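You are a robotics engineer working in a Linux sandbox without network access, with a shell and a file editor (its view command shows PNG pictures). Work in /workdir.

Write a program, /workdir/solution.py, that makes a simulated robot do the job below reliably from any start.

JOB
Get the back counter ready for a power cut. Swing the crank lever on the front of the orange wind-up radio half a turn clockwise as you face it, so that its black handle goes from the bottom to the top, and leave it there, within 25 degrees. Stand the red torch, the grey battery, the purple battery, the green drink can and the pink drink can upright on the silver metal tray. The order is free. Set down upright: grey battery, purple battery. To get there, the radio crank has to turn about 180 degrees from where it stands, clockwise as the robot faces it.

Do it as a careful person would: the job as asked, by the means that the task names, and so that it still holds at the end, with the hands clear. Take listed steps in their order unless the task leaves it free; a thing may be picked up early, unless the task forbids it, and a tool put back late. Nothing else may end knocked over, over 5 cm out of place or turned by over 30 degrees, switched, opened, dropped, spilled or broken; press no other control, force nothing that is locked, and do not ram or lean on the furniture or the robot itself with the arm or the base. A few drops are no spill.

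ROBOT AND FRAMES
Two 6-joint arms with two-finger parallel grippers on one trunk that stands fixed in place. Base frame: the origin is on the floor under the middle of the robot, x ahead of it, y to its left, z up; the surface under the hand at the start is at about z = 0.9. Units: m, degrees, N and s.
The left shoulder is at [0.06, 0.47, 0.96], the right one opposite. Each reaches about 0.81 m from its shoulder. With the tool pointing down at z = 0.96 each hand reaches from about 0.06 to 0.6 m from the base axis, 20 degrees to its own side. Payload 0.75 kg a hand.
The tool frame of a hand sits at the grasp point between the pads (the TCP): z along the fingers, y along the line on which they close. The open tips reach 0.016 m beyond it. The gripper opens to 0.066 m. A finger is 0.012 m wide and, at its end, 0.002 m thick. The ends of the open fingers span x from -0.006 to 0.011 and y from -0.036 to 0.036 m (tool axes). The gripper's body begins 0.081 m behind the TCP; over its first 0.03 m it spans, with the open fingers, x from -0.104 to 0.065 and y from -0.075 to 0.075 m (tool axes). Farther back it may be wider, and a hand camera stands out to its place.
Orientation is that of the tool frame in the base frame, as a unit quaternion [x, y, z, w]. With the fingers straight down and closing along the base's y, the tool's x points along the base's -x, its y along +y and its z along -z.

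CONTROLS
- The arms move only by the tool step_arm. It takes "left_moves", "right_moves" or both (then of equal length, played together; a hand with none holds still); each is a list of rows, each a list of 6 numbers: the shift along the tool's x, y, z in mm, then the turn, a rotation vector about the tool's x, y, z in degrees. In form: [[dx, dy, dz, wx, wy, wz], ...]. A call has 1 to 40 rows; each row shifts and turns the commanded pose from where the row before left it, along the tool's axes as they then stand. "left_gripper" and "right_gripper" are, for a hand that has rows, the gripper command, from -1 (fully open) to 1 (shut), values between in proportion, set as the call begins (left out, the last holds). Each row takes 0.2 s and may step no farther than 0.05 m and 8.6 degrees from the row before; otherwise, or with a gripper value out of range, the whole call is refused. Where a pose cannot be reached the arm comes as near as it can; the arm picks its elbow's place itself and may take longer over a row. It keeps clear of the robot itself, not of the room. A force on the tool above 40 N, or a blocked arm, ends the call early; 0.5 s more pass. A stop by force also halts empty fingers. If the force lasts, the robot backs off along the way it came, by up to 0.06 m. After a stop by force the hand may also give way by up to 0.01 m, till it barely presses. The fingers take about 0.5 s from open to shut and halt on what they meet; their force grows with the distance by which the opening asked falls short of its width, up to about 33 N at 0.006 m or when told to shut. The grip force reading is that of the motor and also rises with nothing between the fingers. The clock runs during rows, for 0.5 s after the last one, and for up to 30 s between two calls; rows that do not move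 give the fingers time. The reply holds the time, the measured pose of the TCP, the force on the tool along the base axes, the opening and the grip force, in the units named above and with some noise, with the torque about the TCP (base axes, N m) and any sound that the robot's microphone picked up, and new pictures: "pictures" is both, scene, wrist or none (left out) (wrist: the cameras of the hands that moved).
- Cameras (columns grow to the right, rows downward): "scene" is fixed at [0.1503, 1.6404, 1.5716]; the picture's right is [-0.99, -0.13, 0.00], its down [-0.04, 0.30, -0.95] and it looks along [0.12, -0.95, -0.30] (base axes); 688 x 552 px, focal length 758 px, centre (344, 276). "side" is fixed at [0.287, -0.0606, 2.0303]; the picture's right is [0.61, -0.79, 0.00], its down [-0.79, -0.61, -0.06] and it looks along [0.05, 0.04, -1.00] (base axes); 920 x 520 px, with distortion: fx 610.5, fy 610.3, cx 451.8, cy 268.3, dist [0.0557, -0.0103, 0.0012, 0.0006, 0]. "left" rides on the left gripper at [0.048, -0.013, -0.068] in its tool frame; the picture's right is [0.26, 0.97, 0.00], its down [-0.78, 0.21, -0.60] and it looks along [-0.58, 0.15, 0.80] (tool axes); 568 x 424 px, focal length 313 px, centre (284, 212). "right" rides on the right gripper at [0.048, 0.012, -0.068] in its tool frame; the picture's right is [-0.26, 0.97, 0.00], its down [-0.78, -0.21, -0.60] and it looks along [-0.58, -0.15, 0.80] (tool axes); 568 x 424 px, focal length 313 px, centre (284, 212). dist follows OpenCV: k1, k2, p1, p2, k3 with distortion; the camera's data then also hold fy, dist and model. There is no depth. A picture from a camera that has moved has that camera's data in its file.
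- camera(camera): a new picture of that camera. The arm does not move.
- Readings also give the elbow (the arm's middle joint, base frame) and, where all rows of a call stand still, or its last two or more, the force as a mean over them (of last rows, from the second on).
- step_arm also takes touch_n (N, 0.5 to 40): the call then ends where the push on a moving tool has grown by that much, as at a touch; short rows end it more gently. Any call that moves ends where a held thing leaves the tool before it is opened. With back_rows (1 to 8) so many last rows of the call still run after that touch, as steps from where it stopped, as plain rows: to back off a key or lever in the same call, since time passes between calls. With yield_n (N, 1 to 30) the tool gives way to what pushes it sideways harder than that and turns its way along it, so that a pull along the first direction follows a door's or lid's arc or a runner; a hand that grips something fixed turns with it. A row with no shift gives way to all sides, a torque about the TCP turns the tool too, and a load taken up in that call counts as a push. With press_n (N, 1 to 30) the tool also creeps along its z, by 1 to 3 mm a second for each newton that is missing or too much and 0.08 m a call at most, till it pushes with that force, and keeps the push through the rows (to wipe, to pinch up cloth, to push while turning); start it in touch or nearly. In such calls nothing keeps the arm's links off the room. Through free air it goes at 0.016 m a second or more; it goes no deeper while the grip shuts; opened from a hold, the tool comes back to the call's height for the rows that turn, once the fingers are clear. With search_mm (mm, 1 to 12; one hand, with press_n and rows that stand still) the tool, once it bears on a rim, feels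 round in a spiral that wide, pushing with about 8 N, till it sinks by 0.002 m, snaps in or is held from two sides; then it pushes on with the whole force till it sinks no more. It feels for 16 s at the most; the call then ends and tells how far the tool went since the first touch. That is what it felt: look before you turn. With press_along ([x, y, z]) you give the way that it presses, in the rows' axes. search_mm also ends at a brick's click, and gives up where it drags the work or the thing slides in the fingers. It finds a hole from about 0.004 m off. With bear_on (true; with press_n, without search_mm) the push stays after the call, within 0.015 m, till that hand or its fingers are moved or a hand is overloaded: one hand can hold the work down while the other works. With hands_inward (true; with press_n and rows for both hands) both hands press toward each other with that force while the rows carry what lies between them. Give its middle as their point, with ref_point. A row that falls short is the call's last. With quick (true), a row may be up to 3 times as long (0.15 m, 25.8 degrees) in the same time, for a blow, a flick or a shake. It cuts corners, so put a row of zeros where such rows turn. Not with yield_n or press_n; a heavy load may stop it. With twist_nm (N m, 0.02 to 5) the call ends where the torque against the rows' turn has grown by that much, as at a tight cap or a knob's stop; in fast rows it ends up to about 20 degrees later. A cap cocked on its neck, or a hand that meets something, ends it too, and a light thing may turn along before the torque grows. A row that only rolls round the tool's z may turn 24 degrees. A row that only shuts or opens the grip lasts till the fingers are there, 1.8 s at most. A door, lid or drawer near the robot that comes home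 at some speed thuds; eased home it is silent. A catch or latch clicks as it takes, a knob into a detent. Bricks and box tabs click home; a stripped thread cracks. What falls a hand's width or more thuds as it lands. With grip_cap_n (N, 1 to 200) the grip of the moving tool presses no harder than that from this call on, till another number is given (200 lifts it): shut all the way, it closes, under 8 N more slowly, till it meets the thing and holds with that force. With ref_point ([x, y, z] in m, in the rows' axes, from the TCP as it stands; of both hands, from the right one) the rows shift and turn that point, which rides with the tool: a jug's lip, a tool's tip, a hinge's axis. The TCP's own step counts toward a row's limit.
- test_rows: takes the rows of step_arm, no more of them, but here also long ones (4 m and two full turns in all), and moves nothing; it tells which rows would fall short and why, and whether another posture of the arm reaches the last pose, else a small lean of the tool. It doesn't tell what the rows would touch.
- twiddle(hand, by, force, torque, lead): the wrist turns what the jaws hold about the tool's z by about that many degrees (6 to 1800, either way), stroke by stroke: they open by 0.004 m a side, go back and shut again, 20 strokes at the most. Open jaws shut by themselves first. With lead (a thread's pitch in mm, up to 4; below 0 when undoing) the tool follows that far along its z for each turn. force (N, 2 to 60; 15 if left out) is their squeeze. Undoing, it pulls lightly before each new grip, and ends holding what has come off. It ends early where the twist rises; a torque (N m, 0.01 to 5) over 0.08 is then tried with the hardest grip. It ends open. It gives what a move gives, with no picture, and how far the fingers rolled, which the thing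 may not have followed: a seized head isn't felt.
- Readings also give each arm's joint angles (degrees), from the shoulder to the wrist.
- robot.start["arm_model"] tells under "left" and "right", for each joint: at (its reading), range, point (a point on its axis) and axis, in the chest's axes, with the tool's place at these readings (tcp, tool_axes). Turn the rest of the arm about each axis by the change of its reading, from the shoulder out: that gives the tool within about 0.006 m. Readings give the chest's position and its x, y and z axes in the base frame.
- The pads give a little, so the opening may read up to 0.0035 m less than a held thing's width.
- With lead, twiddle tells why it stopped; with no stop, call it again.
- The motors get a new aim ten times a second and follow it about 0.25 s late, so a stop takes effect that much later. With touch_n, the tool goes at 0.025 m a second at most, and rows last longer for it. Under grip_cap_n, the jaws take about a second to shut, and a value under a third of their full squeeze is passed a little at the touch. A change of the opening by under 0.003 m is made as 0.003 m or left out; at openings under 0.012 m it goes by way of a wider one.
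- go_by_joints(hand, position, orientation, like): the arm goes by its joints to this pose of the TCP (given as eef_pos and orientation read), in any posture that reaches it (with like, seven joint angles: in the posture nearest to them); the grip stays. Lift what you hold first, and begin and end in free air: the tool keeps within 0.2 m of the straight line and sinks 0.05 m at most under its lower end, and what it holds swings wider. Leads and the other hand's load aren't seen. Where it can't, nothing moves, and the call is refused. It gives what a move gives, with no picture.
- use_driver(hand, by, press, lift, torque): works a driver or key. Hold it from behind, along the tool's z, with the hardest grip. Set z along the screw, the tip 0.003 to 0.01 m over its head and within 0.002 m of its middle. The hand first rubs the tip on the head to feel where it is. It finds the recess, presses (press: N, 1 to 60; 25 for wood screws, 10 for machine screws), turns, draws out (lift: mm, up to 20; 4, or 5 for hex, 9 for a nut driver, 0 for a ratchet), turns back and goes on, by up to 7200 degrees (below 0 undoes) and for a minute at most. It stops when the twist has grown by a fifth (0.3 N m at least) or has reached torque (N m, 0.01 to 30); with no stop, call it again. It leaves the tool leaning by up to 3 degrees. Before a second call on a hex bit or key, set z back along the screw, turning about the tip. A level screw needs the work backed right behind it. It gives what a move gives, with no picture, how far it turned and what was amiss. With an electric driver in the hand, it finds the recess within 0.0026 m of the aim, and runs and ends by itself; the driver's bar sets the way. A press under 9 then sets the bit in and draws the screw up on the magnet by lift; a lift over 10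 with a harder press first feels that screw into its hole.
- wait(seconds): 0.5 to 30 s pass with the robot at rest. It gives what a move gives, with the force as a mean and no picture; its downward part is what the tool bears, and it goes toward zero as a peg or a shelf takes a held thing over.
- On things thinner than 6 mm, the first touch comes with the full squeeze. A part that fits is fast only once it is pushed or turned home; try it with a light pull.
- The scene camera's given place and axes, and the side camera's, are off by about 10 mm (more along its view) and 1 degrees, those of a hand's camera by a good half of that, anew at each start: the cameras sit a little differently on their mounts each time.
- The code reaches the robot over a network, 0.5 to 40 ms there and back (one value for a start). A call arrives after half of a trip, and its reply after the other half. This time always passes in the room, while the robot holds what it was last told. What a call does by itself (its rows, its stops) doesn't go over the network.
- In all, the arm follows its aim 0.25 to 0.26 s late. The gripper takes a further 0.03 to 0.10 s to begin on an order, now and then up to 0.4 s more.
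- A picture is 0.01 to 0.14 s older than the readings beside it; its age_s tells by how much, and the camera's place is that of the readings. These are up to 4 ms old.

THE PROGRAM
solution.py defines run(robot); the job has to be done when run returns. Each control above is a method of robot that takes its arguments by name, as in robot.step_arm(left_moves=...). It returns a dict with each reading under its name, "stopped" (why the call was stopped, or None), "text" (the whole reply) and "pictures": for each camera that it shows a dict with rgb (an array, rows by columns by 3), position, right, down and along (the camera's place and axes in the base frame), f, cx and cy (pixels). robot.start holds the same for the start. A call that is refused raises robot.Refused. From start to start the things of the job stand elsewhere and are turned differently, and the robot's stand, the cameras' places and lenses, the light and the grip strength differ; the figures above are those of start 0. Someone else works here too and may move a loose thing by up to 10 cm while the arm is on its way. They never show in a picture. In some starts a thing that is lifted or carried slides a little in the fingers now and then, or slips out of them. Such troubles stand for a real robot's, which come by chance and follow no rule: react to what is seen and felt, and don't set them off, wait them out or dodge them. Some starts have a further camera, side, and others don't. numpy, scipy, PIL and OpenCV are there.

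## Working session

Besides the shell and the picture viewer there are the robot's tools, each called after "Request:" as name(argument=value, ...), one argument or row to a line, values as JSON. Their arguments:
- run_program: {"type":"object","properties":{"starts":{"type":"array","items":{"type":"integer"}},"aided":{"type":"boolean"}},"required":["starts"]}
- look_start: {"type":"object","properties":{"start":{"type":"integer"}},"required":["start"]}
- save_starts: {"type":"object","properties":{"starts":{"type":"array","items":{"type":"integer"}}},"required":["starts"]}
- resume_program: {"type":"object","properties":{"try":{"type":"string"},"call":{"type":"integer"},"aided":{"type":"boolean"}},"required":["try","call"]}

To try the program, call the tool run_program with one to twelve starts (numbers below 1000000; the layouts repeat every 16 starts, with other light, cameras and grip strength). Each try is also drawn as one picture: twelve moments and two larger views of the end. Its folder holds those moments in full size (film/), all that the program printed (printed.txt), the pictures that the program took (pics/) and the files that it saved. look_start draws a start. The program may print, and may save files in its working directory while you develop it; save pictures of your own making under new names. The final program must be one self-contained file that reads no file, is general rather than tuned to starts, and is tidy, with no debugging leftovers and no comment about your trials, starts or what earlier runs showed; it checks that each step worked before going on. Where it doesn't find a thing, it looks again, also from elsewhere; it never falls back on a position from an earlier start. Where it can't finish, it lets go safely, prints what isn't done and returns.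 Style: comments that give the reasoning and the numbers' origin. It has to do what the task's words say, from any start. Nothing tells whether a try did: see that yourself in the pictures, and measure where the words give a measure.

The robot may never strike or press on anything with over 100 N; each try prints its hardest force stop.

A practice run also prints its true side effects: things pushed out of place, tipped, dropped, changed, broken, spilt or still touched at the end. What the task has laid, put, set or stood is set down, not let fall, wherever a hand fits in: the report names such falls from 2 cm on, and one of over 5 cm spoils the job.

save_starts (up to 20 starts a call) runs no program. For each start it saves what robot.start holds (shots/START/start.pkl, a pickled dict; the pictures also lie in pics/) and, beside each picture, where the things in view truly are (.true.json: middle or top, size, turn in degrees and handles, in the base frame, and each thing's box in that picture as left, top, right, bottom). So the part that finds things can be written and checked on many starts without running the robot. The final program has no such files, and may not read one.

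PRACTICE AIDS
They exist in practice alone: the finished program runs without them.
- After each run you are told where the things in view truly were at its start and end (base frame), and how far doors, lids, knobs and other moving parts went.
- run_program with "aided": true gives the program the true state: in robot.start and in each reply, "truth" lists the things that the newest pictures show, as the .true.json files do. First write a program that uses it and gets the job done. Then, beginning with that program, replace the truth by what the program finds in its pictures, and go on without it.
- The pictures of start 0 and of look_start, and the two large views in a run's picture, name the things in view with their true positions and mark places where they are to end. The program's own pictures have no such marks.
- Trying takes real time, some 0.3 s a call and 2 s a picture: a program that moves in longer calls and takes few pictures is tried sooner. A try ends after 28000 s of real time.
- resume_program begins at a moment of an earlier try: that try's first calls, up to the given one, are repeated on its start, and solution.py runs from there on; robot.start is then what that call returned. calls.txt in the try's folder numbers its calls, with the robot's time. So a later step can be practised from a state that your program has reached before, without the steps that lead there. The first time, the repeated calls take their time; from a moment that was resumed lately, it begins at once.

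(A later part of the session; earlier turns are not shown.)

```bash
cd /workdir && cat src/90_job.py
```

```text
# ---------------------------------------------------------------- the job

KNOB_FORCE = 9          # the pads have to twist on the crank's handle; a hard grip triples the effort
SURVEY_HEIGHT = 1.27    # as high as the wrist can still look down from
SAFE_HEIGHT = 1.09      # the fingertips clear the torch, which is the tallest thing
ATTEMPTS = 6            # setbacks after which a step is given up


def perch(hand, bearing):
    """High and drawn in, out of the other arm's way, with the camera toward a bearing."""
    return from_polar(hand, [0.2, bearing, SURVEY_HEIGHT, 0, 12, 0])


def viewpoint(hand, point, back, height, lean):
    """So far short of a point, or as near to that as the arm gets without stretching."""
    span, wrist = point - SHOULDER[hand], -WRIST_TO_TCP * tool_axes(np.array([0, 0, 0, 0, lean, 0]))[:, 2]
    farthest = np.sqrt(0.575 ** 2 - (height + wrist[2] - SHOULDER[hand][2]) ** 2) - wrist[0]
    return from_polar(hand, [np.clip(np.hypot(*span[:2]) - back, 0.19, farthest), heading(span), height, 0, lean, 0])


class Load:
    """A thing in the fingers, in the tool's frame."""

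    def __init__(self, arm, thing, grip, grasp):
        self.thing, self.grip, self.grasp, self.axis = thing, grip, grasp, thing.axis @ arm.axes
        self.middle = self.axis * (thing.solid.height / 2 - grip.height)
        self.floor = arm.tcp[2] - self.depth(arm.axes)      # the counter's height as this hand reads it
        self.marks = self.skin(arm.look())

    def depth(self, axes):
        """How far under the TCP its lowest point is."""
        solid, steep = self.thing.solid, np.clip(axes[2] @ self.axis, -1, 1)
        return max(end * steep * solid.height / 2 + np.sqrt(1 - steep ** 2) * radius
                   for end, radius in ((1, solid.sides[0, 0]), (-1, solid.radius))) - axes[2] @ self.middle

    def balls(self):
        solid = self.thing.solid
        along = np.linspace(-0.5, 0.5, 5)[:, None] * (solid.height - solid.radius)
        return np.c_[self.middle + along * self.axis, np.full(5, solid.radius)]

    def skin(self, view):
        """The side that faces the camera, unrolled at a millimetre a row from 0.04 under its foot:
        how sharply the brightness changes along it, and NaN where it is out of sight."""
        solid, axes = self.thing.solid, turn(view.tilt) @ view.tool
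        foot = view.tcp + axes @ (self.middle - self.axis * solid.height / 2)
        frame, away, _ = solid.frame(view.eye, foot, axes @ self.axis)
        z, around = np.mgrid[-0.04:solid.height + 0.005:0.001, -0.7:0.7:0.05]
        local = np.dstack([solid.radius * np.cos(around), solid.radius * np.sin(around), z])
        pixels = view.index(view.project(foot + local @ frame))
        slope = np.diff(cv2.GaussianBlur(log_colours(view.rgb, 1.5)[0][pixels], (0, 0), 1), axis=0)
        in_sight = view.free[pixels] & (away * np.cos(around) > solid.radius)
        return np.where(in_sight[1:], np.sqrt(abs(slope)), np.nan)

    def sight(self, view):
        """Take in how far it has slid toward its foot since the last picture: the shift at which the
        marks on its side match best. A shift that leaves less of them to compare counts for less, and
        one that would take its top out of the pads isn't tried."""
        now, matches = self.skin(view), np.zeros(40)
        room = self.thing.solid.height / 2 + self.middle @ self.axis + 0.008
        for shift in range(min(int(1000 * room), 40)):
            before, after = self.marks[40:], now[40 - shift:len(now) - shift]
            both = np.isfinite(before + after)
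            if both.sum() > 300:
                matches[shift] = np.corrcoef(before[both], after[both])[0, 1] * np.sqrt(both.mean())
        if (slid := np.nan_to_num(matches).argmax()) > 3:
            print(f"The {self.thing.name} has slid {slid} mm in the fingers.")
            self.middle = self.middle - 0.001 * slid * self.axis
        self.marks = self.skin(view)

    def held(self, arm):
        return arm.width > 0.6 * self.grip.width

    def where(self, arm):
        """The thing as it is if it is let go now."""
        axis = arm.axes @ self.axis
        place = at_height(arm.tcp + arm.axes @ self.middle, TOP)
        return Thing(self.thing.name, place, 0.008, axis if lies(axis) else UP)


class Job:
    def __init__(self, robot):
        self.arms = {hand: Arm(robot, hand) for hand in HANDS}
        self.scene, self.setbacks = Scene(), Counter()
        self.push = 2.0     # what the crank takes, as far as is known

    # ---- getting about and looking

    def travel(self, arm, goal):
        arm.follow(find_route(arm.hand, arm.pose, goal, hand_balls(arm.hand, arm.width), self.scene.obstacles()))
        arm.learn_droop()

    def park(self, arm):
        goal = perch(arm.hand, heading(at_height(self.scene.tray, TOP) - SHOULDER[arm.hand]))
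        if np.linalg.norm(goal[:3] - arm.pose[:3]) > 0.03:
            self.travel(arm, goal)

    def other(self, hand):
        return self.arms[HANDS[hand == HANDS[0]]]

    def choose(self, hand):
        """The arm that is to work, with the other one out of its way."""
        self.park(self.other(hand))
        return self.arms[hand]

    def look_from(self, hand, pose):
        arm = self.choose(hand)
        self.travel(arm, pose)
        return arm.look()

    def withdraw(self, arm):
        """After a setback: open, draw back a little and go straight up, above all that stands."""
        for attempt in range(3):
            try:
                if arm.tcp[2] < SAFE_HEIGHT - 0.01:
                    arm.weight = 0.0
                    arm.fingers(OPEN)
                    if arm.tcp[0] > self.scene.pivot[0] - 0.11 or attempt:
                        arm.follow(shifted(backed(arm.pose, 0.04), 0.015 * UP), 0.05)
                    arm.rise(SAFE_HEIGHT)
                break
            except Setback as why:
                print("While drawing back:", why)
        arm.unflip(perch(arm.hand, heading(arm.tcp - SHOULDER[arm.hand])))

    def sweep_views(self, arm, bearings):
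        """Pictures from high up, where nothing can be hit, the first from where the hand is."""
        shots = [(arm.picture, (arm.tcp, arm.axes))]
        for bearing in bearings:
            ends = to_polar(arm.hand, np.array([arm.pose, perch(arm.hand, INWARD[arm.hand] * bearing)]))
            arm.follow(from_polar(arm.hand, np.linspace(*ends, 9)), pictures="wrist")
            shots.append((arm.picture, (arm.tcp, arm.axes)))
        shots = [(picture, pose) for picture, pose in shots if picture]
        if not shots:
            raise Setback(f"the {arm.hand} camera gives no picture")
        quality, mount = fit_mount(arm.hand, [picture for picture, _ in shots], shots[-1][1])
        if quality > 0.3:
            arm.bias.mount = mount
        return [View(picture, pose, OPEN, arm.bias) for picture, pose in shots]

    def survey(self):
        """Find the radio, the tray and the things; from other bearings if the first don't show them."""
        scene, views = self.scene, []
        for bearings in ((50, 25, 0), (60, 37, 12)):
            fresh = [view for arm in self.arms.values() for view in self.sweep_views(arm, bearings)]
            views += fresh
            radios = [RadioSighting(view) for view in fresh]
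            radio = max(radios, key=lambda sighting: sighting.score)
            if radio.score < 0.42:
                continue
            scene.pivot, scene.pivot_error, scene.angle = radio.place, radio.error, radio.angle
            for sighting in radios:
                if sighting.score > 0.5 and level_distance(sighting.place, radio.place) < 0.06:
                    sighting.view.bias.learn(sighting.view, sighting.tilt)
            scene.see_things([view.align() for view in views])
            score, tray = fit_box([view.align() for view in views], "tray")
            if score > 0.5:
                scene.tray = tray
                for name in ("basket", "cash box"):
                    score, pose = fit_box(views, name)
                    if score > 0.2:
                        scene.boxes[name] = pose
                return self.view_tray(first=True)
        raise Setback("the radio or the tray isn't in sight")

    def view_tray(self, first=False):
        """Both hands look at the tray from close above; their errors partly cancel. Later looks
        are hindered by what stands on it, so they only count if it has clearly been moved."""
        scene = self.scene
        views = [self.look_from(hand, viewpoint(hand, at_height(scene.tray, TOP), 0.12, 1.18, 8)) for hand in HANDS]
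        seen = scene.see_things(views)
        pose, moved = scene.find_tray(views)
        if first or moved:
            scene.tray = pose
        return seen

    def viewpoints(self, name):
        """Where to look for a thing, in sets that are weighed together, as one view may have it hidden
        and show a look-alike: both hands round its last place, then each over its half of the counter."""
        if name in self.scene.things:
            place = self.scene.things[name].place
            yield [(hand, viewpoint(hand, place, back, height, lean))
                   for hand in sorted(HANDS, key=lambda hand: -level_distance(place, SHOULDER[hand]))
                   for back, height, lean in ((0.05, 1.18, 0), (0.12, 1.13, 20))]
        for hand in HANDS:
            yield [(hand, from_polar(hand, [radius, INWARD[hand] * bearing, 1.18, 0, 10, 0]))
                   for radius, bearing in ((0.22, 55), (0.4, 45), (0.4, 20), (0.22, 20), (0.22, -20), (0.4, -10))]

    def look_for(self, name):
        for poses in self.viewpoints(name):
            if name in self.scene.see_things([self.look_from(hand, pose) for hand, pose in poses]):
                return
        self.setbacks[name] += ATTEMPTS // 2 - 1        # a second search is all that is worth it
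        raise Setback(f"the {name} is nowhere in sight")

    def preview(self, name, hand):
        """A look from a safe height at what a step is about, and at what stands round it."""
        scene = self.scene
        point, back, lean = (scene.pivot, 0.22, 30) if name == CRANK else (scene.things[name].place, 0.12, 20)
        view = self.look_from(hand, viewpoint(hand, point, back, 1.12, lean))
        seen = scene.see_things([view])
        scene.see_boxes(view)
        if not (scene.see_radio(view) if name == CRANK else name in seen):
            raise Setback(f"the {name} doesn't show where it was")

    # ---- the crank

    def swing_crank(self, step):
        """Stroke by stroke, with a close look before and after each."""
        scene, arm = self.scene, self.choose(step.hand)
        arm.fingers(KNOB_OPENING)
        for _ in range(9):
            stroke, believed = next(strokes(scene, arm.hand)), scene.angle
            hold = stroke.pose(stroke.handles[0, 0], believed)
            scene.failed[CRANK].append(hold)        # till it has worked
            sighting = scene.see_radio(self.look_from(arm.hand, crank_lookout(hold)))
            if not sighting:
                raise Setback("the crank isn't in sight")
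            if CRANK in self.open_steps() and abs(scene.angle - believed) < 15:
                self.take_handle(arm, stroke, sighting)
                try:
                    self.wind(arm, stroke)
                finally:
                    self.leave_handle(arm)
            elif CRANK not in self.open_steps():
                return
            scene.failed[CRANK].pop()
        raise Setback("the crank doesn't get to the top")

    def take_handle(self, arm, stroke, sighting):
        """Come in slowly along the fingers. The readings' error changes as the wrist rolls, so the
        handle is sighted once more with the wrist as it will hold it."""
        angle, handle = sighting.angle, sighting.handle
        arm.follow(shifted(backed(stroke.pose(handle, angle), 0.06), 0.008 * UP))
        again = RadioSighting(arm.look(), sighting.place)
        if again.score > 0.35 and np.linalg.norm(again.handle - handle) < 0.02:
            handle = again.handle
        hold = stroke.pose(handle, angle)
        near = backed(hold, 0.035)
        arm.follow(near, 0.06)
        arm.settle(near[:3], [0.003, 0.003, 0.003])
        arm.shift(hold[:3] - arm.tcp, 0.03)
        arm.settle(hold[:3], [0.003, 0.0025, 0.0025])
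        arm.fingers(0, 7, grip_cap_n=KNOB_FORCE)
        if not 0.016 < arm.width < 0.032:
            self.leave_handle(arm)
            raise Setback("the crank's handle isn't in the fingers")

    def leave_handle(self, arm):
        """Stop pushing, open and draw back."""
        arm.relax()
        arm.fingers(KNOB_OPENING)
        arm.follow([shifted(arm.pose, 0.004 * UP), shifted(backed(arm.pose, 0.06), 0.01 * UP)], 0.07)

    def wind(self, arm, stroke):
        """Lead the handle round to the end of a stroke. Each command lies a few degrees ahead of
        it, and beyond that by as much as the arm gives way to the push. That push grows while the
        crank stays behind and drops when it runs ahead. Where the hand strays from the handle's
        circle, the pads are sliding, and it is pushed back."""
        scene, goal = self.scene, stroke.angles[-1]
        handle = arm.tcp + KNOB_HOLD * arm.axes[:, 2]
        centre, way = handle - CRANK_RADIUS * crank_arm(scene.angle), np.sign(goal - scene.angle)
        stalls, astray = 0, 0.0
        while way * (goal - scene.angle) > 2 and stalls < 14:
            before, aim = scene.angle, scene.angle + 8 * way
            arm.push(stroke.pose(handle + CRANK_RADIUS * (crank_arm(aim) - crank_arm(before)), aim),
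                     self.push * crank_arm(aim + 90 * way) - np.clip(800 * astray, -6, 6) * crank_arm(aim),
                     grip_cap_n=max(KNOB_FORCE, 4 + self.push / 2))
            handle = arm.tcp + KNOB_HOLD * arm.axes[:, 2]
            _, y, z = handle - centre
            astray = np.hypot(y, z) - CRANK_RADIUS
            if abs(astray) > 0.013 or arm.width < 0.016:
                raise Setback("the crank's handle slipped out")
            scene.angle = (np.degrees(np.arctan2(y, -z)) + 90) % 360 - 90
            stalls += way * (scene.angle - before) < 2
            # A degree of the crank is 0.9 mm, for which the arm pushes with about 0.3 N.
            self.push = np.clip(self.push + 0.3 * way * (aim - scene.angle), 0, 30)
        self.push = max(self.push - 2, 0)

    # ---- the five things

    def move_thing(self, step):
        """Take a thing to its spot. If it can't be put there, it goes back to where it was."""
        if step.cost > 8:       # the hand would be 0.017 deep in something
            raise Setback(f"there is no safe way to take the {step.name}")
        scene, arm = self.scene, self.choose(step.hand)
        arm.fingers(step.grip.opening)
        scene.failed[step.name].append(step.take)       # till it has worked
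        poses = self.hover(arm, scene.things[step.name], step.grip, step.take)
        load = poses and self.pick(arm, scene.things[step.name], step.grip, *poses)
        scene.failed[step.name].pop()
        if not load:
            return
        put = step.put
        if not lies(tool_axes(put) @ load.axis):
            put = arm.squared(put + [0, 0, 0, 0, np.degrees(np.arccos(-load.axis[2])) - put[4], 0], UP)
        try:
            arrived = self.bring(arm, load, put) and not self.tray_has_moved(self.other(arm.hand))
            if not arrived:
                self.bring(arm, load, load.grasp)
            self.set_down(arm, load)
        finally:
            scene.things[step.name] = load.where(arm)
        self.let_go(arm, load)
        scene.fetches[step.name] += lies(scene.things[step.name].axis)
        if not arrived:
            self.view_tray()
            raise Setback(f"the {step.name} had to be put back")

    def hover(self, arm, thing, grip, take):
        """Sight the thing from close behind and go to straight above it. Gives the aim that brings
        the hand to the grasp, and that grasp; or None if the plan no longer fits how it stands.

        Someone may move it meanwhile, so it is looked at once more from above. Little of it shows
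        there; in doubt, the hand goes back for a better look, which then has to be clear."""
        for _ in range(2):
            view = self.look_from(arm.hand, lookout_for(take, thing))
            sighting = self.scene.see_things([view]).get(thing.name)
            if not sighting:
                raise Setback(f"the {thing.name} doesn't show where it was")
            if level_distance(sighting.place, thing.place) > 0.02 or sighting.axis @ thing.axis < 0.97:
                return None
            axis = self.scene.things[thing.name].axis
            grasp = arm.squared(np.r_[hold_point(sighting.foot, sighting.axis, grip), take[3:]], axis)
            over = above(grasp, thing.top() + sighting.rise)
            arm.follow(over, 0.08)
            arm.settle(over[:3], [0.003, 0.0012, 0.008])
            check = fit_thing(arm.look(), thing.name, sighting.place, axis, 0.004)
            if check.score > min(0.65, 1.6 * check.seen) and level_distance(check.place, sighting.place) < 0.012:
                break
        else:
            if not sighting.clear:
                raise Setback(f"the {thing.name} doesn't show under the hand")
        return shifted(arm.pose, (grasp[2] - over[2]) * UP), grasp

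    def pick(self, arm, thing, grip, aim, grasp):
        """Come straight down round the thing and close on it. Beside one that lies, a fingertip may
        well meet the counter or the tray first; the width that the fingers close to then decides."""
        arm.follow(aim, 0.04)
        if arm.tcp[2] - grasp[2] > (0.02 if lies(thing.axis) else 0.012):
            raise Setback(f"a finger came down on the {thing.name}")
        arm.settle(grasp[:3], [0.004, 0.003, 0.003])
        arm.fingers(0, 7, grip_cap_n=grip.force)
        if abs(arm.width - grip.width + 0.001) > 0.006:
            raise Setback(f"the {thing.name} isn't in the fingers")
        arm.weight = grip.weight
        return Load(arm, thing, grip, grasp)

    def bring(self, arm, load, put):
        """Carry the load to over a spot, at a second try if the arm is stopped. Gives whether it is there."""
        for _ in range(2):
            try:
                self.carry(arm, load, put)
                return True
            except Setback as why:
                if not load.held(arm):
                    raise
                print(f"While carrying the {load.thing.name}:", why)
        return False

    def tray_has_moved(self, arm):
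        """The idle hand looks on from afar. That is rough, so it raises the alarm only once."""
        moved = not self.setbacks["tray"] and self.scene.find_tray([arm.look()])[1]
        self.setbacks["tray"] += moved
        return moved

    def lift(self, arm, load):
        """To the height for carrying, and higher if a picture shows that the load has slid."""
        arm.rise(load.floor + load.depth(arm.axes) + CARRY_HEIGHT)
        load.sight(arm.look())
        if not load.held(arm):
            raise Setback(f"the {load.thing.name} has slipped out")
        arm.rise(load.floor + load.depth(arm.axes) + CARRY_HEIGHT)

    def carry(self, arm, load, put):
        """Slowly, and no higher than the tray's rim asks for, so that a slip does little harm. A load
        that has slid would catch on that rim, so the hand stops short of it for another look."""
        scene = self.scene
        for short_of_rim in (True, False):
            self.lift(arm, load)
            goal = np.r_[put[:2], load.floor + load.depth(tool_axes(put)) + CARRY_HEIGHT, put[3:]]
            balls, obstacles = np.r_[hand_balls(arm.hand, arm.width), load.balls()], scene.obstacles(load.thing.name)
            route = find_route(arm.hand, np.r_[arm.tcp, arm.pose[3:]], goal, balls, obstacles, scene.edge())
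            if short_of_rim:
                gaps = level_gap(scene.tray_outline(), *route.T[:2]) - load.thing.solid.radius
                route = route[np.minimum.accumulate(gaps) > 0.02]
            arm.follow(route, 0.06)
        arm.settle(goal[:3], [0.006, 0.006, 1.0])
        load.sight(arm.look())

    def set_down(self, arm, load):
        """Lower it till the hand no longer follows: then it rests on what is under it. The joints
        can also stick for a step or two, so a halt well above the tray has to last longer. The aim
        never gets more than 0.025 under the hand, which presses with some 12 N."""
        floor = load.floor + load.depth(arm.axes)
        try:
            arm.shift(min(floor + 0.018 - arm.tcp[2], -0.005) * UP, 0.04, rest=1)
            heights = [np.inf] * 4 + [arm.tcp[2]]
            while (heights[-3 if arm.tcp[2] < floor + 0.009 else -5] - arm.tcp[2] > 0.003
                   and floor - 0.045 < arm.tcp[2] < arm.pose[2] + 0.025):
                arm.shift(-0.004 * UP, 0.03, rest=1)
                heights.append(arm.tcp[2])
        except Setback:
            if arm.tcp[2] > floor + 0.012 or not load.held(arm):
                raise

    def let_go(self, arm, load):
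        """Open, leave straight up and see that the thing stays as it was put."""
        thing, put = self.scene.things[load.thing.name], np.r_[arm.tcp, arm.pose[3:]]
        top = thing.top() + arm.tcp[2] - load.depth(arm.axes) - TOP
        arm.weight = 0.0
        arm.fingers(load.grip.opening)
        arm.rise(above(put, top)[2])
        arm.follow(shifted(lookout_for(put, thing), (top - thing.top() + SAG) * UP), 0.08)
        if thing.name not in self.scene.see_things([arm.look()]):
            raise Setback(f"the {thing.name} doesn't show where it was put")

    # ---- the whole

    def open_steps(self):
        """The crank counts as done within half of the 25 degrees that are allowed."""
        things = [name for name in LOOKS if not self.scene.on_tray(name)]
        return things if abs(self.scene.angle - 180) <= 12 else [CRANK, *things]

    def attempt(self, name, action, *arguments):
        """Do a part of a step. After a setback the hands get clear and its thing is looked for anew."""
        try:
            action(*arguments)
            return True
        except Setback as why:
            print(f"Setback ({name}):", why)
            self.setbacks[name] += 1
            if name in self.scene.things:
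                self.scene.things[name].lost, self.scene.things[name].error = True, 0.03
            for arm in self.arms.values():
                self.withdraw(arm)
            return False

    def do_step(self, step, todo):
        self.preview(step.name, step.hand)
        if step.name in self.open_steps():
            step = plan(self.scene, todo, [step.name])[0]
            (self.swing_crank if step.name == CRANK else self.move_thing)(step)

    def confirm(self):
        """Look at everything again, since a later step may have upset an earlier one."""
        scene, seen = self.scene, self.view_tray()
        self.preview(CRANK, min(HANDS, key=lambda hand: level_distance(scene.pivot, SHOULDER[hand])))
        for name in LOOKS:
            if scene.on_tray(name) and name not in seen:
                scene.things[name].lost = True

    def work(self):
        """Step by step till a last look finds nothing left that is worth trying."""
        scene, confirmed = self.scene, False
        for _ in range(40):
            todo = [name for name in self.open_steps() if self.setbacks[name] < ATTEMPTS]
            missing = [name for name in todo if name != CRANK and scene.missing(name)]
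            if missing:
                self.attempt(missing[0], self.look_for, missing[0])
            elif todo:
                # A step that keeps failing waits for the others, which may make room for it.
                fewest = min(self.setbacks[name] // 2 for name in todo)
                step = plan(scene, todo, [name for name in todo if self.setbacks[name] // 2 == fewest])[0]
                self.attempt(step.name, self.do_step, step, todo)
                confirmed = False
            elif confirmed or self.setbacks["last look"] > 1:
                break
            else:
                confirmed = self.attempt("last look", self.confirm)


def run(robot):
    job = Job(robot)
    if not any(job.attempt("first look", job.survey) for _ in range(2)):
        print("Nothing is done: the radio and the tray weren't found.")
        return
    job.work()
    for arm in job.arms.values():
        job.attempt("leaving", job.park, arm)
    left = job.open_steps()
    print("Not done: " + ", ".join(left) if left else "Done: the crank is at the top and the things are on the tray.")
```

```bash
cd /workdir && cat src/60_scene.py src/70_plan.py
```

```text
# ---------------------------------------------------------------- what is known of the counter

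class Thing:
    """One of the five things: where it is believed to be, how far that may be off, and its axis
    from the foot to the top."""

    def __init__(self, name, place, error, axis=UP):
        self.name, self.solid, self.place, self.error, self.axis = name, LOOKS[name][0], place, error, axis
        self.lost = False

    def top(self):
        return 2 * middle_of(self.solid, self.place, self.axis)[2] - TOP

    def prism(self, margin=0.0):
        half = (self.solid.height / 2 - 0.6 * self.solid.radius, 0) if lies(self.axis) else (0, 0)
        return prism(self.place, half, self.solid.radius + 0.5 * self.error + margin, top=self.top() + margin / 2,
                     yaw=float(np.radians(heading(self.axis))))

    def patch(self, view):
        """The outline of the part of a picture that it may take up."""
        ends = middle_of(self.solid, self.place, self.axis) + np.array([[-0.5], [0.5]]) * self.solid.height * self.axis
        around = unit(np.cross(self.axis, [[1, 0, 1], [1, 1, 1], [0, 1, 1], [-1, 1, 1]]))
        corners = ends[:, None] + (self.solid.radius + self.error) * np.r_[around, -around]
        return cv2.convexHull(np.int32(np.clip(view.project(corners.reshape(-1, 3)), -2000, 2000)))


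class Scene:
    """What is known of the counter, kept up to date from every picture."""

    def __init__(self):
        self.things, self.boxes = {}, {}
        self.tray = self.pivot = None
        self.pivot_error, self.angle = 0.03, 0.0
        self.failed = defaultdict(list)     # for each step, the grasps that didn't work
        self.fetches = Counter()            # for each thing, how often it was laid down again

    def from_tray(self, local):
        spots = self.tray[0] + 1j * self.tray[1] + np.exp(1j * self.tray[2]) * (local[..., 0] + 1j * local[..., 1])
        return np.stack([spots.real, spots.imag, TOP + 0 * spots.real], -1)

    def to_tray(self, place):
        local = (place[0] - self.tray[0] + 1j * (place[1] - self.tray[1])) * np.exp(-1j * self.tray[2])
        return np.array([local.real, local.imag])

    def tray_outline(self):
        return prism(self.tray, TRAY_FLOOR + 0.015, yaw=self.tray[2])

    def edge(self):
        """The counter's front edge; the radio is bolted down 0.435 behind it."""
        return self.pivot[0] - 0.435

    def prisms(self):
        return {name: thing.prism() for name, thing in self.things.items()}

    def box_prisms(self):
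        return [prism(pose, np.array(BOXES[name][1:3]) / 2, radius=0.008, top=TOP + BOXES[name][3], yaw=pose[2])
                for name, pose in self.boxes.items()]

    def obstacles(self, held=None):
        """What a route keeps off. A hand on its way is less sure of its place than one that has
        looked and settled, and a touch is enough to topple a thing, so these get a wide berth."""
        return [*self.fixtures(), *(thing.prism(0.02) for thing in self.things.values() if thing.name != held)]

    def fixtures(self, crank=True):
        """Everything but the five things. The counter's height is known better than any seen place,
        so it is given a few millimetres low, which weighs its gap accordingly."""
        x, y, _ = self.pivot
        found = [prism((x + 0.1, 0), (0.53, 2), top=TOP - 0.006),
                 prism((x + 0.3, 0), (0.1, 2), top=3),                                  # wall
                 prism((x + 0.2, y + 0.7), (0.1, 0.4), bottom=1.15, top=3),             # key cabinet
                 prism((x + 0.044, y + 0.035), (0.044, 0.105), top=1.085),              # radio
                 prism((x + 0.08, y + 0.035), (0.01, 0.105), top=1.22),                 # its aerial
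                 prism((x - 0.012, y + 0.11), radius=0.018, bottom=1.02, top=1.05)]     # its power switch
        if crank:
            side = CRANK_RADIUS * crank_arm(self.angle)[1] / 2
            found.append(prism((x - 0.04, y + side), (0.04, 0.012 + abs(side)), top=PIVOT_HEIGHT + 0.062))
        for local, half in (((0.187, 0), (0.008, 0.13)), ((0, 0.127), (0.19, 0.008))):
            rims = self.from_tray(np.outer([1, -1], local))
            found += [prism(middle, half, top=TOP + 0.016, yaw=self.tray[2]) for middle in rims]
        return found + self.box_prisms()

    def missing(self, name):
        return name not in self.things or self.things[name].lost

    def on_tray(self, name):
        if self.missing(name) or lies(self.things[name].axis):
            return False
        thing = self.things[name]
        return bool((abs(self.to_tray(thing.place)) < TRAY_FLOOR - thing.solid.radius + 0.008).all())

    def plausible(self, sighting):
        """A fair match, not a part of the radio, and no farther off than someone may have moved it."""
        name, (x, y, _) = sighting.name, sighting.place - self.pivot
        return (sighting.score > 0.62 and sighting.enough and sighting.range < 0.7
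                and not (x > -0.03 and abs(y - 0.035) < 0.15 + x)
                and (self.missing(name) or level_distance(sighting.place, self.things[name].place) < 0.15))

    def sightings(self, view):
        """The best reading of one picture: no thing twice, and no two things in one patch of it.
        Only a thing that has gone missing is looked for lying down."""
        rated = []
        for name in LOOKS:
            seeds, thing = standing_seeds(view, name), self.things.get(name)
            if thing and view.shows(at_height(thing.place, 0.2 * TOP + 0.8 * thing.top())):
                rated.append((0.1, fit_thing(view, name, thing.place, thing.axis, thing.error + 0.005)))
            if thing and (thing.lost or lies(thing.axis)):
                seeds += lying_seeds(view, name, thing)
            rated += [(0.0, fit_thing(view, name, *seed)) for seed in seeds]
        kept = []
        for _, sighting in sorted(rated, key=lambda entry: -entry[0] - entry[1].score):
            if self.plausible(sighting) and not any(
                    other.name == sighting.name or sighting.overlap(other) > 0.55
                    or level_distance(other.place, sighting.place) < 0.03 for other in kept):
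                kept.append(sighting)
        return kept

    def see_things(self, views):
        """Take in what some pictures show of the five things. Gives the nearest sighting of each."""
        def support(group):     # rims, tags and half-hidden things can pass for one that lies
            return sum((s.score - (0.7 if lies(s.axis) else 0.5)) / s.error for s in group)

        found, nearest = [sighting for view in views for sighting in self.sightings(view)], {}
        for name in LOOKS:
            own = [sighting for sighting in found if sighting.name == name]
            groups = [[b for b in own if b.agrees(a)] for a in own if a.clear or not self.missing(name)]
            group = max(groups, key=support, default=None)
            if not group:
                continue
            best = min(group, key=lambda sighting: sighting.error)
            place = np.average([s.place for s in group], 0, [s.error ** -2 for s in group])
            if not self.missing(name) and best.agrees(self.things[name]):
                thing = self.things[name]
                place = np.average([place, thing.place], 0, [best.error ** -2, thing.error ** -2])
                error = min(best.error, thing.error)
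            elif any(sighting.clear for sighting in group) and (best.sure or self.missing(name)):
                error = best.error      # a new place needs more proof than a known one
            else:
                continue
            self.things[name], nearest[name] = Thing(name, place, error, best.axis if lies(best.axis) else UP), best
            for sighting in group:
                if sighting.score > 0.85 and sighting.seen > 0.55 and not lies(sighting.axis):
                    sighting.view.bias.learn(sighting.view, np.cross(sighting.axis, UP)[:2])
        return nearest

    def without_things(self, views):
        return [view.align().without([thing.patch(view) for thing in self.things.values()]) for view in views]

    def see_boxes(self, view):
        """Correct the boxes' places by a close picture. From high up these can be 0.02 off, which is
        all the room that a finger has between a box and a thing beside it."""
        for name, known in self.boxes.items():
            score, pose = fit_box(self.without_things([view]), name, known, 0.025)
            if score > 0.25:
                self.boxes[name] = pose

    def find_tray(self, views):
        """Where some pictures show the tray, and whether that is clearly not where it was."""
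        views = self.without_things(views)
        (here, _), (there, pose) = (fit_box(views, "tray", self.tray, within) for within in (0.012, 0.12))
        error = max(place_error(view, at_height(pose, TOP)) for view in views)
        return pose, there > here + 0.12 * len(views) and level_distance(pose, self.tray) > 2 * error

    def see_radio(self, view):
        """Take in the radio if the picture shows it clearly."""
        sighting = RadioSighting(view, self.pivot, self.pivot_error + 0.005)
        if sighting.score < 0.42:
            return None
        if sighting.score > 0.5:
            view.bias.learn(view, sighting.tilt)
        if sighting.error < self.pivot_error + 0.002:
            self.pivot, self.pivot_error = sighting.place, sighting.error
        self.angle = sighting.angle
        return sighting

# ---------------------------------------------------------------- order, grasps and spots

# How far from its foot a thing is held, its width there, the opening on the way in and its weight.
# Upright, each is held above its middle, so it hangs straight, and far enough below its top to stay
# in the pads if it slides a little. Lying, it is held close to its middle, so it doesn't swing.
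# The usual force holds a full can well and doesn't dent it.
Grip = namedtuple("Grip", "height width opening weight force", defaults=[20])
GRIPS = {CAN: Grip(0.095, 0.058, OPEN, 3.0), TORCH: Grip(0.135, 0.053, OPEN, 1.0), CELL: Grip(0.04, 0.033, 0.054, 1.2)}
LYING_GRIPS = {CAN: Grip(0.072, 0.058, OPEN, 3.0), TORCH: Grip(0.072, 0.033, 0.054, 1.0),
               CELL: Grip(0.036, 0.033, 0.052, 1.2)}
# Where the torch's middle is hemmed in, a hard grip can draw it out by its head or, less well, its foot.
END_GRIPS = {CAN: [], TORCH: [Grip(0.137, 0.053, OPEN, 1.0, 33), Grip(0.032, 0.033, 0.054, 1.0, 33)], CELL: []}
LEANS = np.array([25, 35, 45, 55, 62])[:, None, None]       # angles between the fingers and a thing's axis
WIDE_LEANS = np.array([60, 75, 90, 105, 120, 132, 142])[:, None, None]      # for one that is to stay lying
SWINGS = np.arange(-45, 46, 15)                             # azimuths of the hand, from straight out
WIDE_SWINGS = np.arange(-90, 91, 15)                        # a thing may be hemmed in where it is found
KNOB_OPENING = 0.052
KNOB_HOLD = 0.004       # the handle is held this far beyond the TCP, which spares that much reach
CARRY_HEIGHT = 0.035    # clears the tray's rim of 0.018 though the thing slides a little in the pads
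TRAY_FLOOR = np.array([0.18, 0.12])     # half the length and width inside the rim
CRANK = "crank"
Step = namedtuple("Step", "name hand cost take put grip", defaults=[None] * 3)


def above(grasp, top):
    """Straight over a grasp, with the fingertips a centimetre higher than the thing's top."""
    return shifted(grasp, UP * (top + 0.026 - grasp[..., 2:3]))


def lookout(grasp, top, lying):
    """Drawn back from `above` till most of the thing is in sight. The camera sees no more steeply
    down than the fingers point, so a tall thing and a big lean need more room."""
    axes = tool_axes(grasp)
    if lying:
        return shifted(above(grasp, top), 0.03 * axes[..., 0] * [1, 1, 0] - 0.05 * axes[..., 2])
    back = np.clip(1.1 * (top - TOP) * np.tan(np.radians(grasp[..., 4:5])) - 0.1, 0.045, 0.1)
    return shifted(above(grasp, top), 0.005 * UP - back * unit(axes[..., 2] * [1, 1, 0]))


def lookout_for(grasp, thing):
    """The lookout on the whole of a thing, whichever part of it is to be held."""
    return lookout(shifted(grasp, (thing.place - grasp[..., :3]) * [1, 1, 0]), thing.top(), lies(thing.axis))


def stages(grasps, top, lying):
    return [grasps, above(grasps, top), lookout(grasps, top, lying)]


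def hold_point(foot, axis, grip):
    """Where the TCP goes. On a lying thing it stays a little high, so the tips clear the counter."""
    point = foot + axis * grip.height
    return at_height(point, max(point[2], TOP + 0.022))


def upright_grasps(hand, places, grip, swings):
    """Grasps by lean, place and swing, and a small cost for the less natural ones."""
    points = at_height(places, TOP + grip.height)[:, None]
    return (make_poses(points, heading(points - SHOULDER[hand]) + swings, LEANS),
            0.03 * (swings / 45) ** 2 + 0.2 * ramp(abs(swings), 45, 90) + 0.03 * ((LEANS - 42) / 20) ** 2)


def lying_grasps(hand, thing, grip, leans):
    """What the upright grasps become when the thing lies, with the hand more or less above it."""
    solid, axis, leans = thing.solid, thing.axis, np.radians(leans)[..., None]
    point = hold_point(middle_of(solid, thing.place, axis) - axis * solid.height / 2, axis, grip)
    aside, spin = unit(np.cross(UP, axis)), np.radians(np.tile(np.arange(-30, 31, 10), 2))[:, None]
    toward = np.cos(spin) * np.cross(aside, axis) + np.sin(spin) * aside
    x, z = -np.cos(leans) * toward - np.sin(leans) * axis, np.sin(leans) * toward - np.cos(leans) * axis
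    # A hand that points back toward the robot is given as leaning backward, not as turned round.
    bearing = heading(point - SHOULDER[hand])
    outward = np.where(abs(wrapped(heading(z) - bearing)) > 90, -1, 1)
    poses = make_poses(point, bearing + wrapped(heading(outward[..., None] * z) - bearing),
                       outward * np.degrees(np.arccos(-z[..., 2])))
    poses[..., 5] = heading((x[..., None] * tool_axes(poses)).sum(-2)) % 360 - np.repeat([0, 360], len(spin) // 2)
    return poses


def tried(poses, failed):
    """The cost of being close to grasps that have failed."""
    return sum(0.4 * np.exp(-(((poses - pose)[..., 3:] / 12) ** 2).sum(-1)) for pose in failed)


def strained(hand, poses):
    """The cost of taking up a load far out. With the elbow bent by less than 50 degrees, the joints'
    friction and the load together read as the 40 N that stop the arm."""
    return 2.5 * ramp(stretch(hand, poses), 0.54, 0.575)


class Ways:
    """Poses that a hand could use, each with the stages that lead to it, and what they cost."""

    def __init__(self, hand, stages, width, fixed, extra):
        self.poses, self.known = stages[0], {}
        self.sweep = Sweep(hand, np.array(stages), hand_balls(hand, width))
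        self.base = extra + risk(self.sweep.spare.min(0)) + sum(map(self.near, fixed))

    def near(self, obstacle):
        if obstacle not in self.known:
            self.known[obstacle] = risk(self.sweep.gap(obstacle).min(0))
        return self.known[obstacle]

    def cost(self, obstacles):
        return self.base + sum(map(self.near, obstacles))


class Carry:
    """The ways for one hand to stand one thing on the tray. The hand leans there by the angle at
    which it took hold of the thing's axis, so the thing comes down upright."""

    def __init__(self, scene, thing, hand, grip):
        self.scene, self.thing, self.hand, self.grip, self.known = scene, thing, hand, grip, {}
        self.lay_out()

    def ways(self, stages, extra):
        return Ways(self.hand, stages, self.grip.opening, self.scene.fixtures(), extra)

    def ways_to_take(self, grasps, awkward=0.0):
        return self.ways([grasps, above(grasps, self.thing.top()), lookout_for(grasps, self.thing)],
                         awkward + tried(grasps, self.scene.failed[self.thing.name]) + strained(self.hand, grasps))

    def lay_out(self):
        """Work out the ways to take it, the spots, the ways to put it there and the room that it needs."""
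        thing, hand, solid = self.thing, self.hand, self.thing.solid
        self.take = (self.ways_to_take(lying_grasps(hand, thing, self.grip, LEANS)) if lies(thing.axis) else
                     self.ways_to_take(*upright_grasps(hand, thing.place[None], self.grip, WIDE_SWINGS)))
        local = np.mgrid[-0.125:0.126:0.03125, -0.066:0.067:0.033].reshape(2, -1).T
        self.spots, self.room, self.axis = self.scene.from_tray(local), solid.radius + 0.012, UP
        rim = risk(TRAY_FLOOR - abs(local) - solid.radius - 0.008).sum(1)
        way, (puts, awkward) = thing.place - self.spots, upright_grasps(hand, self.spots, self.grip, SWINGS)
        arrival = shifted(puts, (0.06 * unit(way) + CARRY_HEIGHT * UP)[:, None])
        self.put = self.ways([*stages(puts, TOP + solid.height, False), arrival],
                             awkward + (rim + 0.3 * np.linalg.norm(way, axis=1))[:, None])

    def crowding(self, other):
        """For each spot, the cost of another thing that stands close to it or in the way to it."""
        if other not in self.known:
            start, ends = (to_polar(self.hand, make_poses(x, 0, 0)) for x in (self.thing.place, self.spots))
            way = from_polar(self.hand, start + np.linspace(0.15, 0.8, 9)[:, None, None] * (ends - start))
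            self.known[other] = (risk(level_gap(other, *self.spots.T[:2]) - self.room)
                                 + 0.25 * ramp(level_gap(other, way[..., 0], way[..., 1]).min(0), 0.07, 0.02))
        return self.known[other]

    def choices(self, others):
        """(step, what stands there afterwards) for the best few spots."""
        take, put = self.take.cost(others)[:, 0], self.put.cost(others)
        total = take.min(1)[:, None] + put.min(2) + sum(map(self.crowding, others))
        for spot in np.argsort(total.min(0))[:20]:
            k = total[:, spot].argmin()
            step = Step(self.thing.name, self.hand, total[k, spot], self.take.poses[k, 0, take[k].argmin()],
                        self.put.poses[k, spot, put[k, spot].argmin()], self.grip)
            yield step, Thing(self.thing.name, self.spots[spot], 0.01, self.axis).prism()


class Fetch(Carry):
    """A thing that lies far out with its top away from the robot, or close to something, can't be
    taken from that end. It is first laid down again, nearer to a shoulder and turned, in such a way
    that all of it rests on the bare counter and that the grasp for standing it up is then free."""

    def lay_out(self):
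        scene, thing, hand, solid = self.scene, self.thing, self.hand, self.thing.solid
        takes = lying_grasps(hand, thing, self.grip, WIDE_LEANS).reshape(-1, 6)
        others = [other.prism() for other in scene.things.values() if other is not thing]
        takes = takes[np.argsort(self.ways_to_take(takes).cost(others))[:16], None, None]
        self.take = self.ways_to_take(takes)
        polar = np.mgrid[0.3:0.47:0.033, -10:50:7].reshape(2, -1).T * [1, INWARD[hand]]
        self.spots = from_polar(hand, np.c_[polar, np.full(len(polar), TOP), np.zeros((len(polar), 3))])[:, :3]
        self.room, self.axis = solid.height / 2 + 0.03, thing.axis
        puts = make_poses(at_height(self.spots, takes[0, 0, 0, 2])[:, None], polar[:, 1:] + WIDE_SWINGS[::2],
                          takes[..., 4], takes[..., 5])
        again = make_poses(puts[..., :3], puts[..., 3] - takes[..., 3] + heading(thing.axis), 55 - 90)
        to_foot, off_middle = unit(tool_axes(again)[..., 0] * [1, 1, 0]), LYING_GRIPS[solid].height - self.grip.height
        holds, half = shifted(puts, off_middle * to_foot), to_foot * (solid.height - solid.radius) / 2
        x, y, _ = np.moveaxis(puts[..., :3] + [half, 0 * half, -half], -1, 0)
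        # It needs room to roll a little without falling off, and key tags lie on the counter's back half.
        tight = risk(x[1] - scene.edge() - 0.08) + risk(scene.edge() + 0.22 - x.max(0) - solid.radius)
        for outline in [scene.tray_outline(), *scene.box_prisms()]:
            tight += risk(level_gap(outline, x, y).min(0) - solid.radius - 0.01)
        # It is a step more, and less worth it each time that it hasn't helped or if the thing may swing.
        detour = (1.5 + scene.fetches[thing.name] + max(-25 * off_middle, 60 * off_middle)
                  + 0.3 * np.linalg.norm(thing.place - self.spots, axis=1)[:, None])
        top = thing.top()
        self.put = self.ways([holds, above(holds, top), lookout(puts, top, True), *stages(again, top, True)],
                             detour + tight + strained(hand, again) + 0.001 * abs(puts - takes)[..., 3])


def crank_poses(handle, angle, azimuth, lean, skew):
    """Poses at the handle. It doesn't spin on its lever, so the hand has to roll along with it or
    it would roll out of the pads. With no skew, a pad faces the way that the handle goes."""
    poses, lever = make_poses(handle, azimuth, lean), angle + skew
    x, y, _ = np.moveaxis((crank_arm(lever)[..., None] * tool_axes(poses)).sum(-2), -1, 0)
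    poses[..., 5] = lever + wrapped(np.degrees(np.arctan2(y, x)) - lever)
    return backed(poses, KNOB_HOLD)


def crank_lookout(pose):
    """Drawn back from the handle and upright, where the camera sees it with the radio's panels."""
    return backed(make_poses(pose[..., :3], pose[..., 3], np.minimum(pose[..., 4], 58)), 0.075)


class Stroke:
    """How one hand turns the crank through a part of its half turn.

    Far out, the shoulder's friction alone reads as 30 N, close to the force that stops the arm. So
    the shoulder stays where it is as far as it can, and the wrist swings the hand."""

    def __init__(self, scene, hand, start, end):
        self.hand, self.angles, self.failed = hand, np.linspace(start, end, 5), scene.failed[CRANK]
        self.handles = scene.pivot + handle_offset(self.angles[:, None])
        # Wherever the tray's rim truly runs, the camera under the hand should stay above it.
        self.fixed = [*scene.fixtures(crank=False), prism(scene.pivot - [0.31, 0, 0], (0.2, 0.3), top=TOP + 0.014)]
        things = list(scene.prisms().values())
        seeds = [[INWARD[hand] * azimuth, 60, skew] * 2 for azimuth in (5, 30) for skew in (0, -180)]
        _, self.row = max((maximise(lambda rows: -self.ways(rows).cost(things), seed, [10, 7, 15] * 2, 12, 64)
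                           for seed in seeds), key=lambda result: result[0])

    def poses(self, rows, handle, angle):
        """Poses for rows that hold azimuth, lean and skew at the stroke's start and at its end."""
        share = np.clip((angle - self.angles[0]) / (self.angles[-1] - self.angles[0]), -0.3, 1.2)
        return crank_poses(handle, angle, *(rows[..., k] + share * (rows[..., k + 3] - rows[..., k]) for k in range(3)))

    def pose(self, handle, angle):
        return self.poses(self.row, handle, angle)

    def ways(self, rows):
        poses = self.poses(rows, self.handles, self.angles[:, None])
        axes, (elbow, wrist, _) = tool_axes(poses), arm_shape(self.hand, poses)
        shoulder, lift = (abs(np.diff(joint[..., 2], axis=0)).sum(0) for joint in (elbow, wrist))
        slant = abs(axes[..., 0, 1]).max(0)     # of the pads against the handle's axis
        twist = abs((axes[1:, ..., 2] * axes[:-1, ..., 0]).sum(-1)).sum(0)      # of the pads on the handle
        skews = (rows[:, [2, 5]] + 90) % 180 - 90
        awkward = (0.5 * (stretch(self.hand, poses).max(0) / 0.58) ** 60 + 8 * shoulder + lift
                   + 0.1 * (slant / 0.35) ** 4 + 0.1 * twist ** 2
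                   + 0.025 * ((skews / 30) ** 2).sum(1) + 0.04 * ((rows[:, 5] - rows[:, 2]) / 15) ** 2)
        return Ways(self.hand, [*poses, *backed(poses[[0, -1]], 0.05), crank_lookout(poses[0])], 0.032, self.fixed,
                    awkward + tried(poses[0], self.failed))


def strokes(scene, hand):
    """What is left of the half turn, in strokes short enough for the handle to stay in the pads."""
    ends = np.linspace(scene.angle, 180, 2 + int(abs(180 - scene.angle) / 52))
    return (Stroke(scene, hand, start, end) for start, end in zip(ends, ends[1:]))


class Swing:
    """What it costs one hand to turn the crank to the top."""

    def __init__(self, scene, hand):
        self.hand, self.ways = hand, [stroke.ways(stroke.row[None]) for stroke in strokes(scene, hand)]

    def choices(self, others):
        yield Step(CRANK, self.hand, sum(ways.cost(others)[0] for ways in self.ways)), None


def options_for(scene, name):
    """The hands' ways to do a step, without those that are far worse than the best."""
    thing = scene.things.get(name)
    if name == CRANK:
        options = [Swing(scene, hand) for hand in HANDS]
    elif lies(thing.axis):
        grips = [LYING_GRIPS[thing.solid], *END_GRIPS[thing.solid]]
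        options = ([Carry(scene, thing, hand, grips[0]) for hand in HANDS]
                   + [Fetch(scene, thing, hand, grip) for hand in HANDS for grip in grips])
    else:
        options = [Carry(scene, thing, hand, GRIPS[thing.solid]) for hand in HANDS]
    placed = [other.prism() for other in scene.things.values() if other.name != name and scene.on_tray(other.name)]
    costs = [next(option.choices(placed))[0].cost for option in options]
    return [option for option, cost in zip(options, costs) if cost < min(costs) + 0.5]


def plan(scene, todo, firsts):
    """The cheapest order of the open steps that begins with one of `firsts`, with a hand, a grasp and
    a spot for each: a beam search that keeps the best few beginnings for each set of finished steps."""
    options = {name: options_for(scene, name) for name in todo}
    beam = [(0.0, [], scene.prisms())]
    for _ in todo:
        grown = {}
        for cost, steps, stands in beam:
            done = {step.name for step in steps}
            for name in [name for name in todo if name not in done] if done else firsts:
                others = {other: stand for other, stand in stands.items() if other != name}
                for option in options[name]:
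                    for step, stand in option.choices(list(others.values())):
                        after = {**others, name: stand} if stand else others
                        grown.setdefault(frozenset(done | {name}), []).append((cost + step.cost, steps + [step], after))
        beam = []
        for group in grown.values():
            group.sort(key=lambda entry: entry[0])
            distinct = {frozenset(entry[2].values()): entry for entry in reversed(group)}
            beam += sorted(distinct.values(), key=lambda entry: entry[0])[:15]
    return beam[0][1]
```

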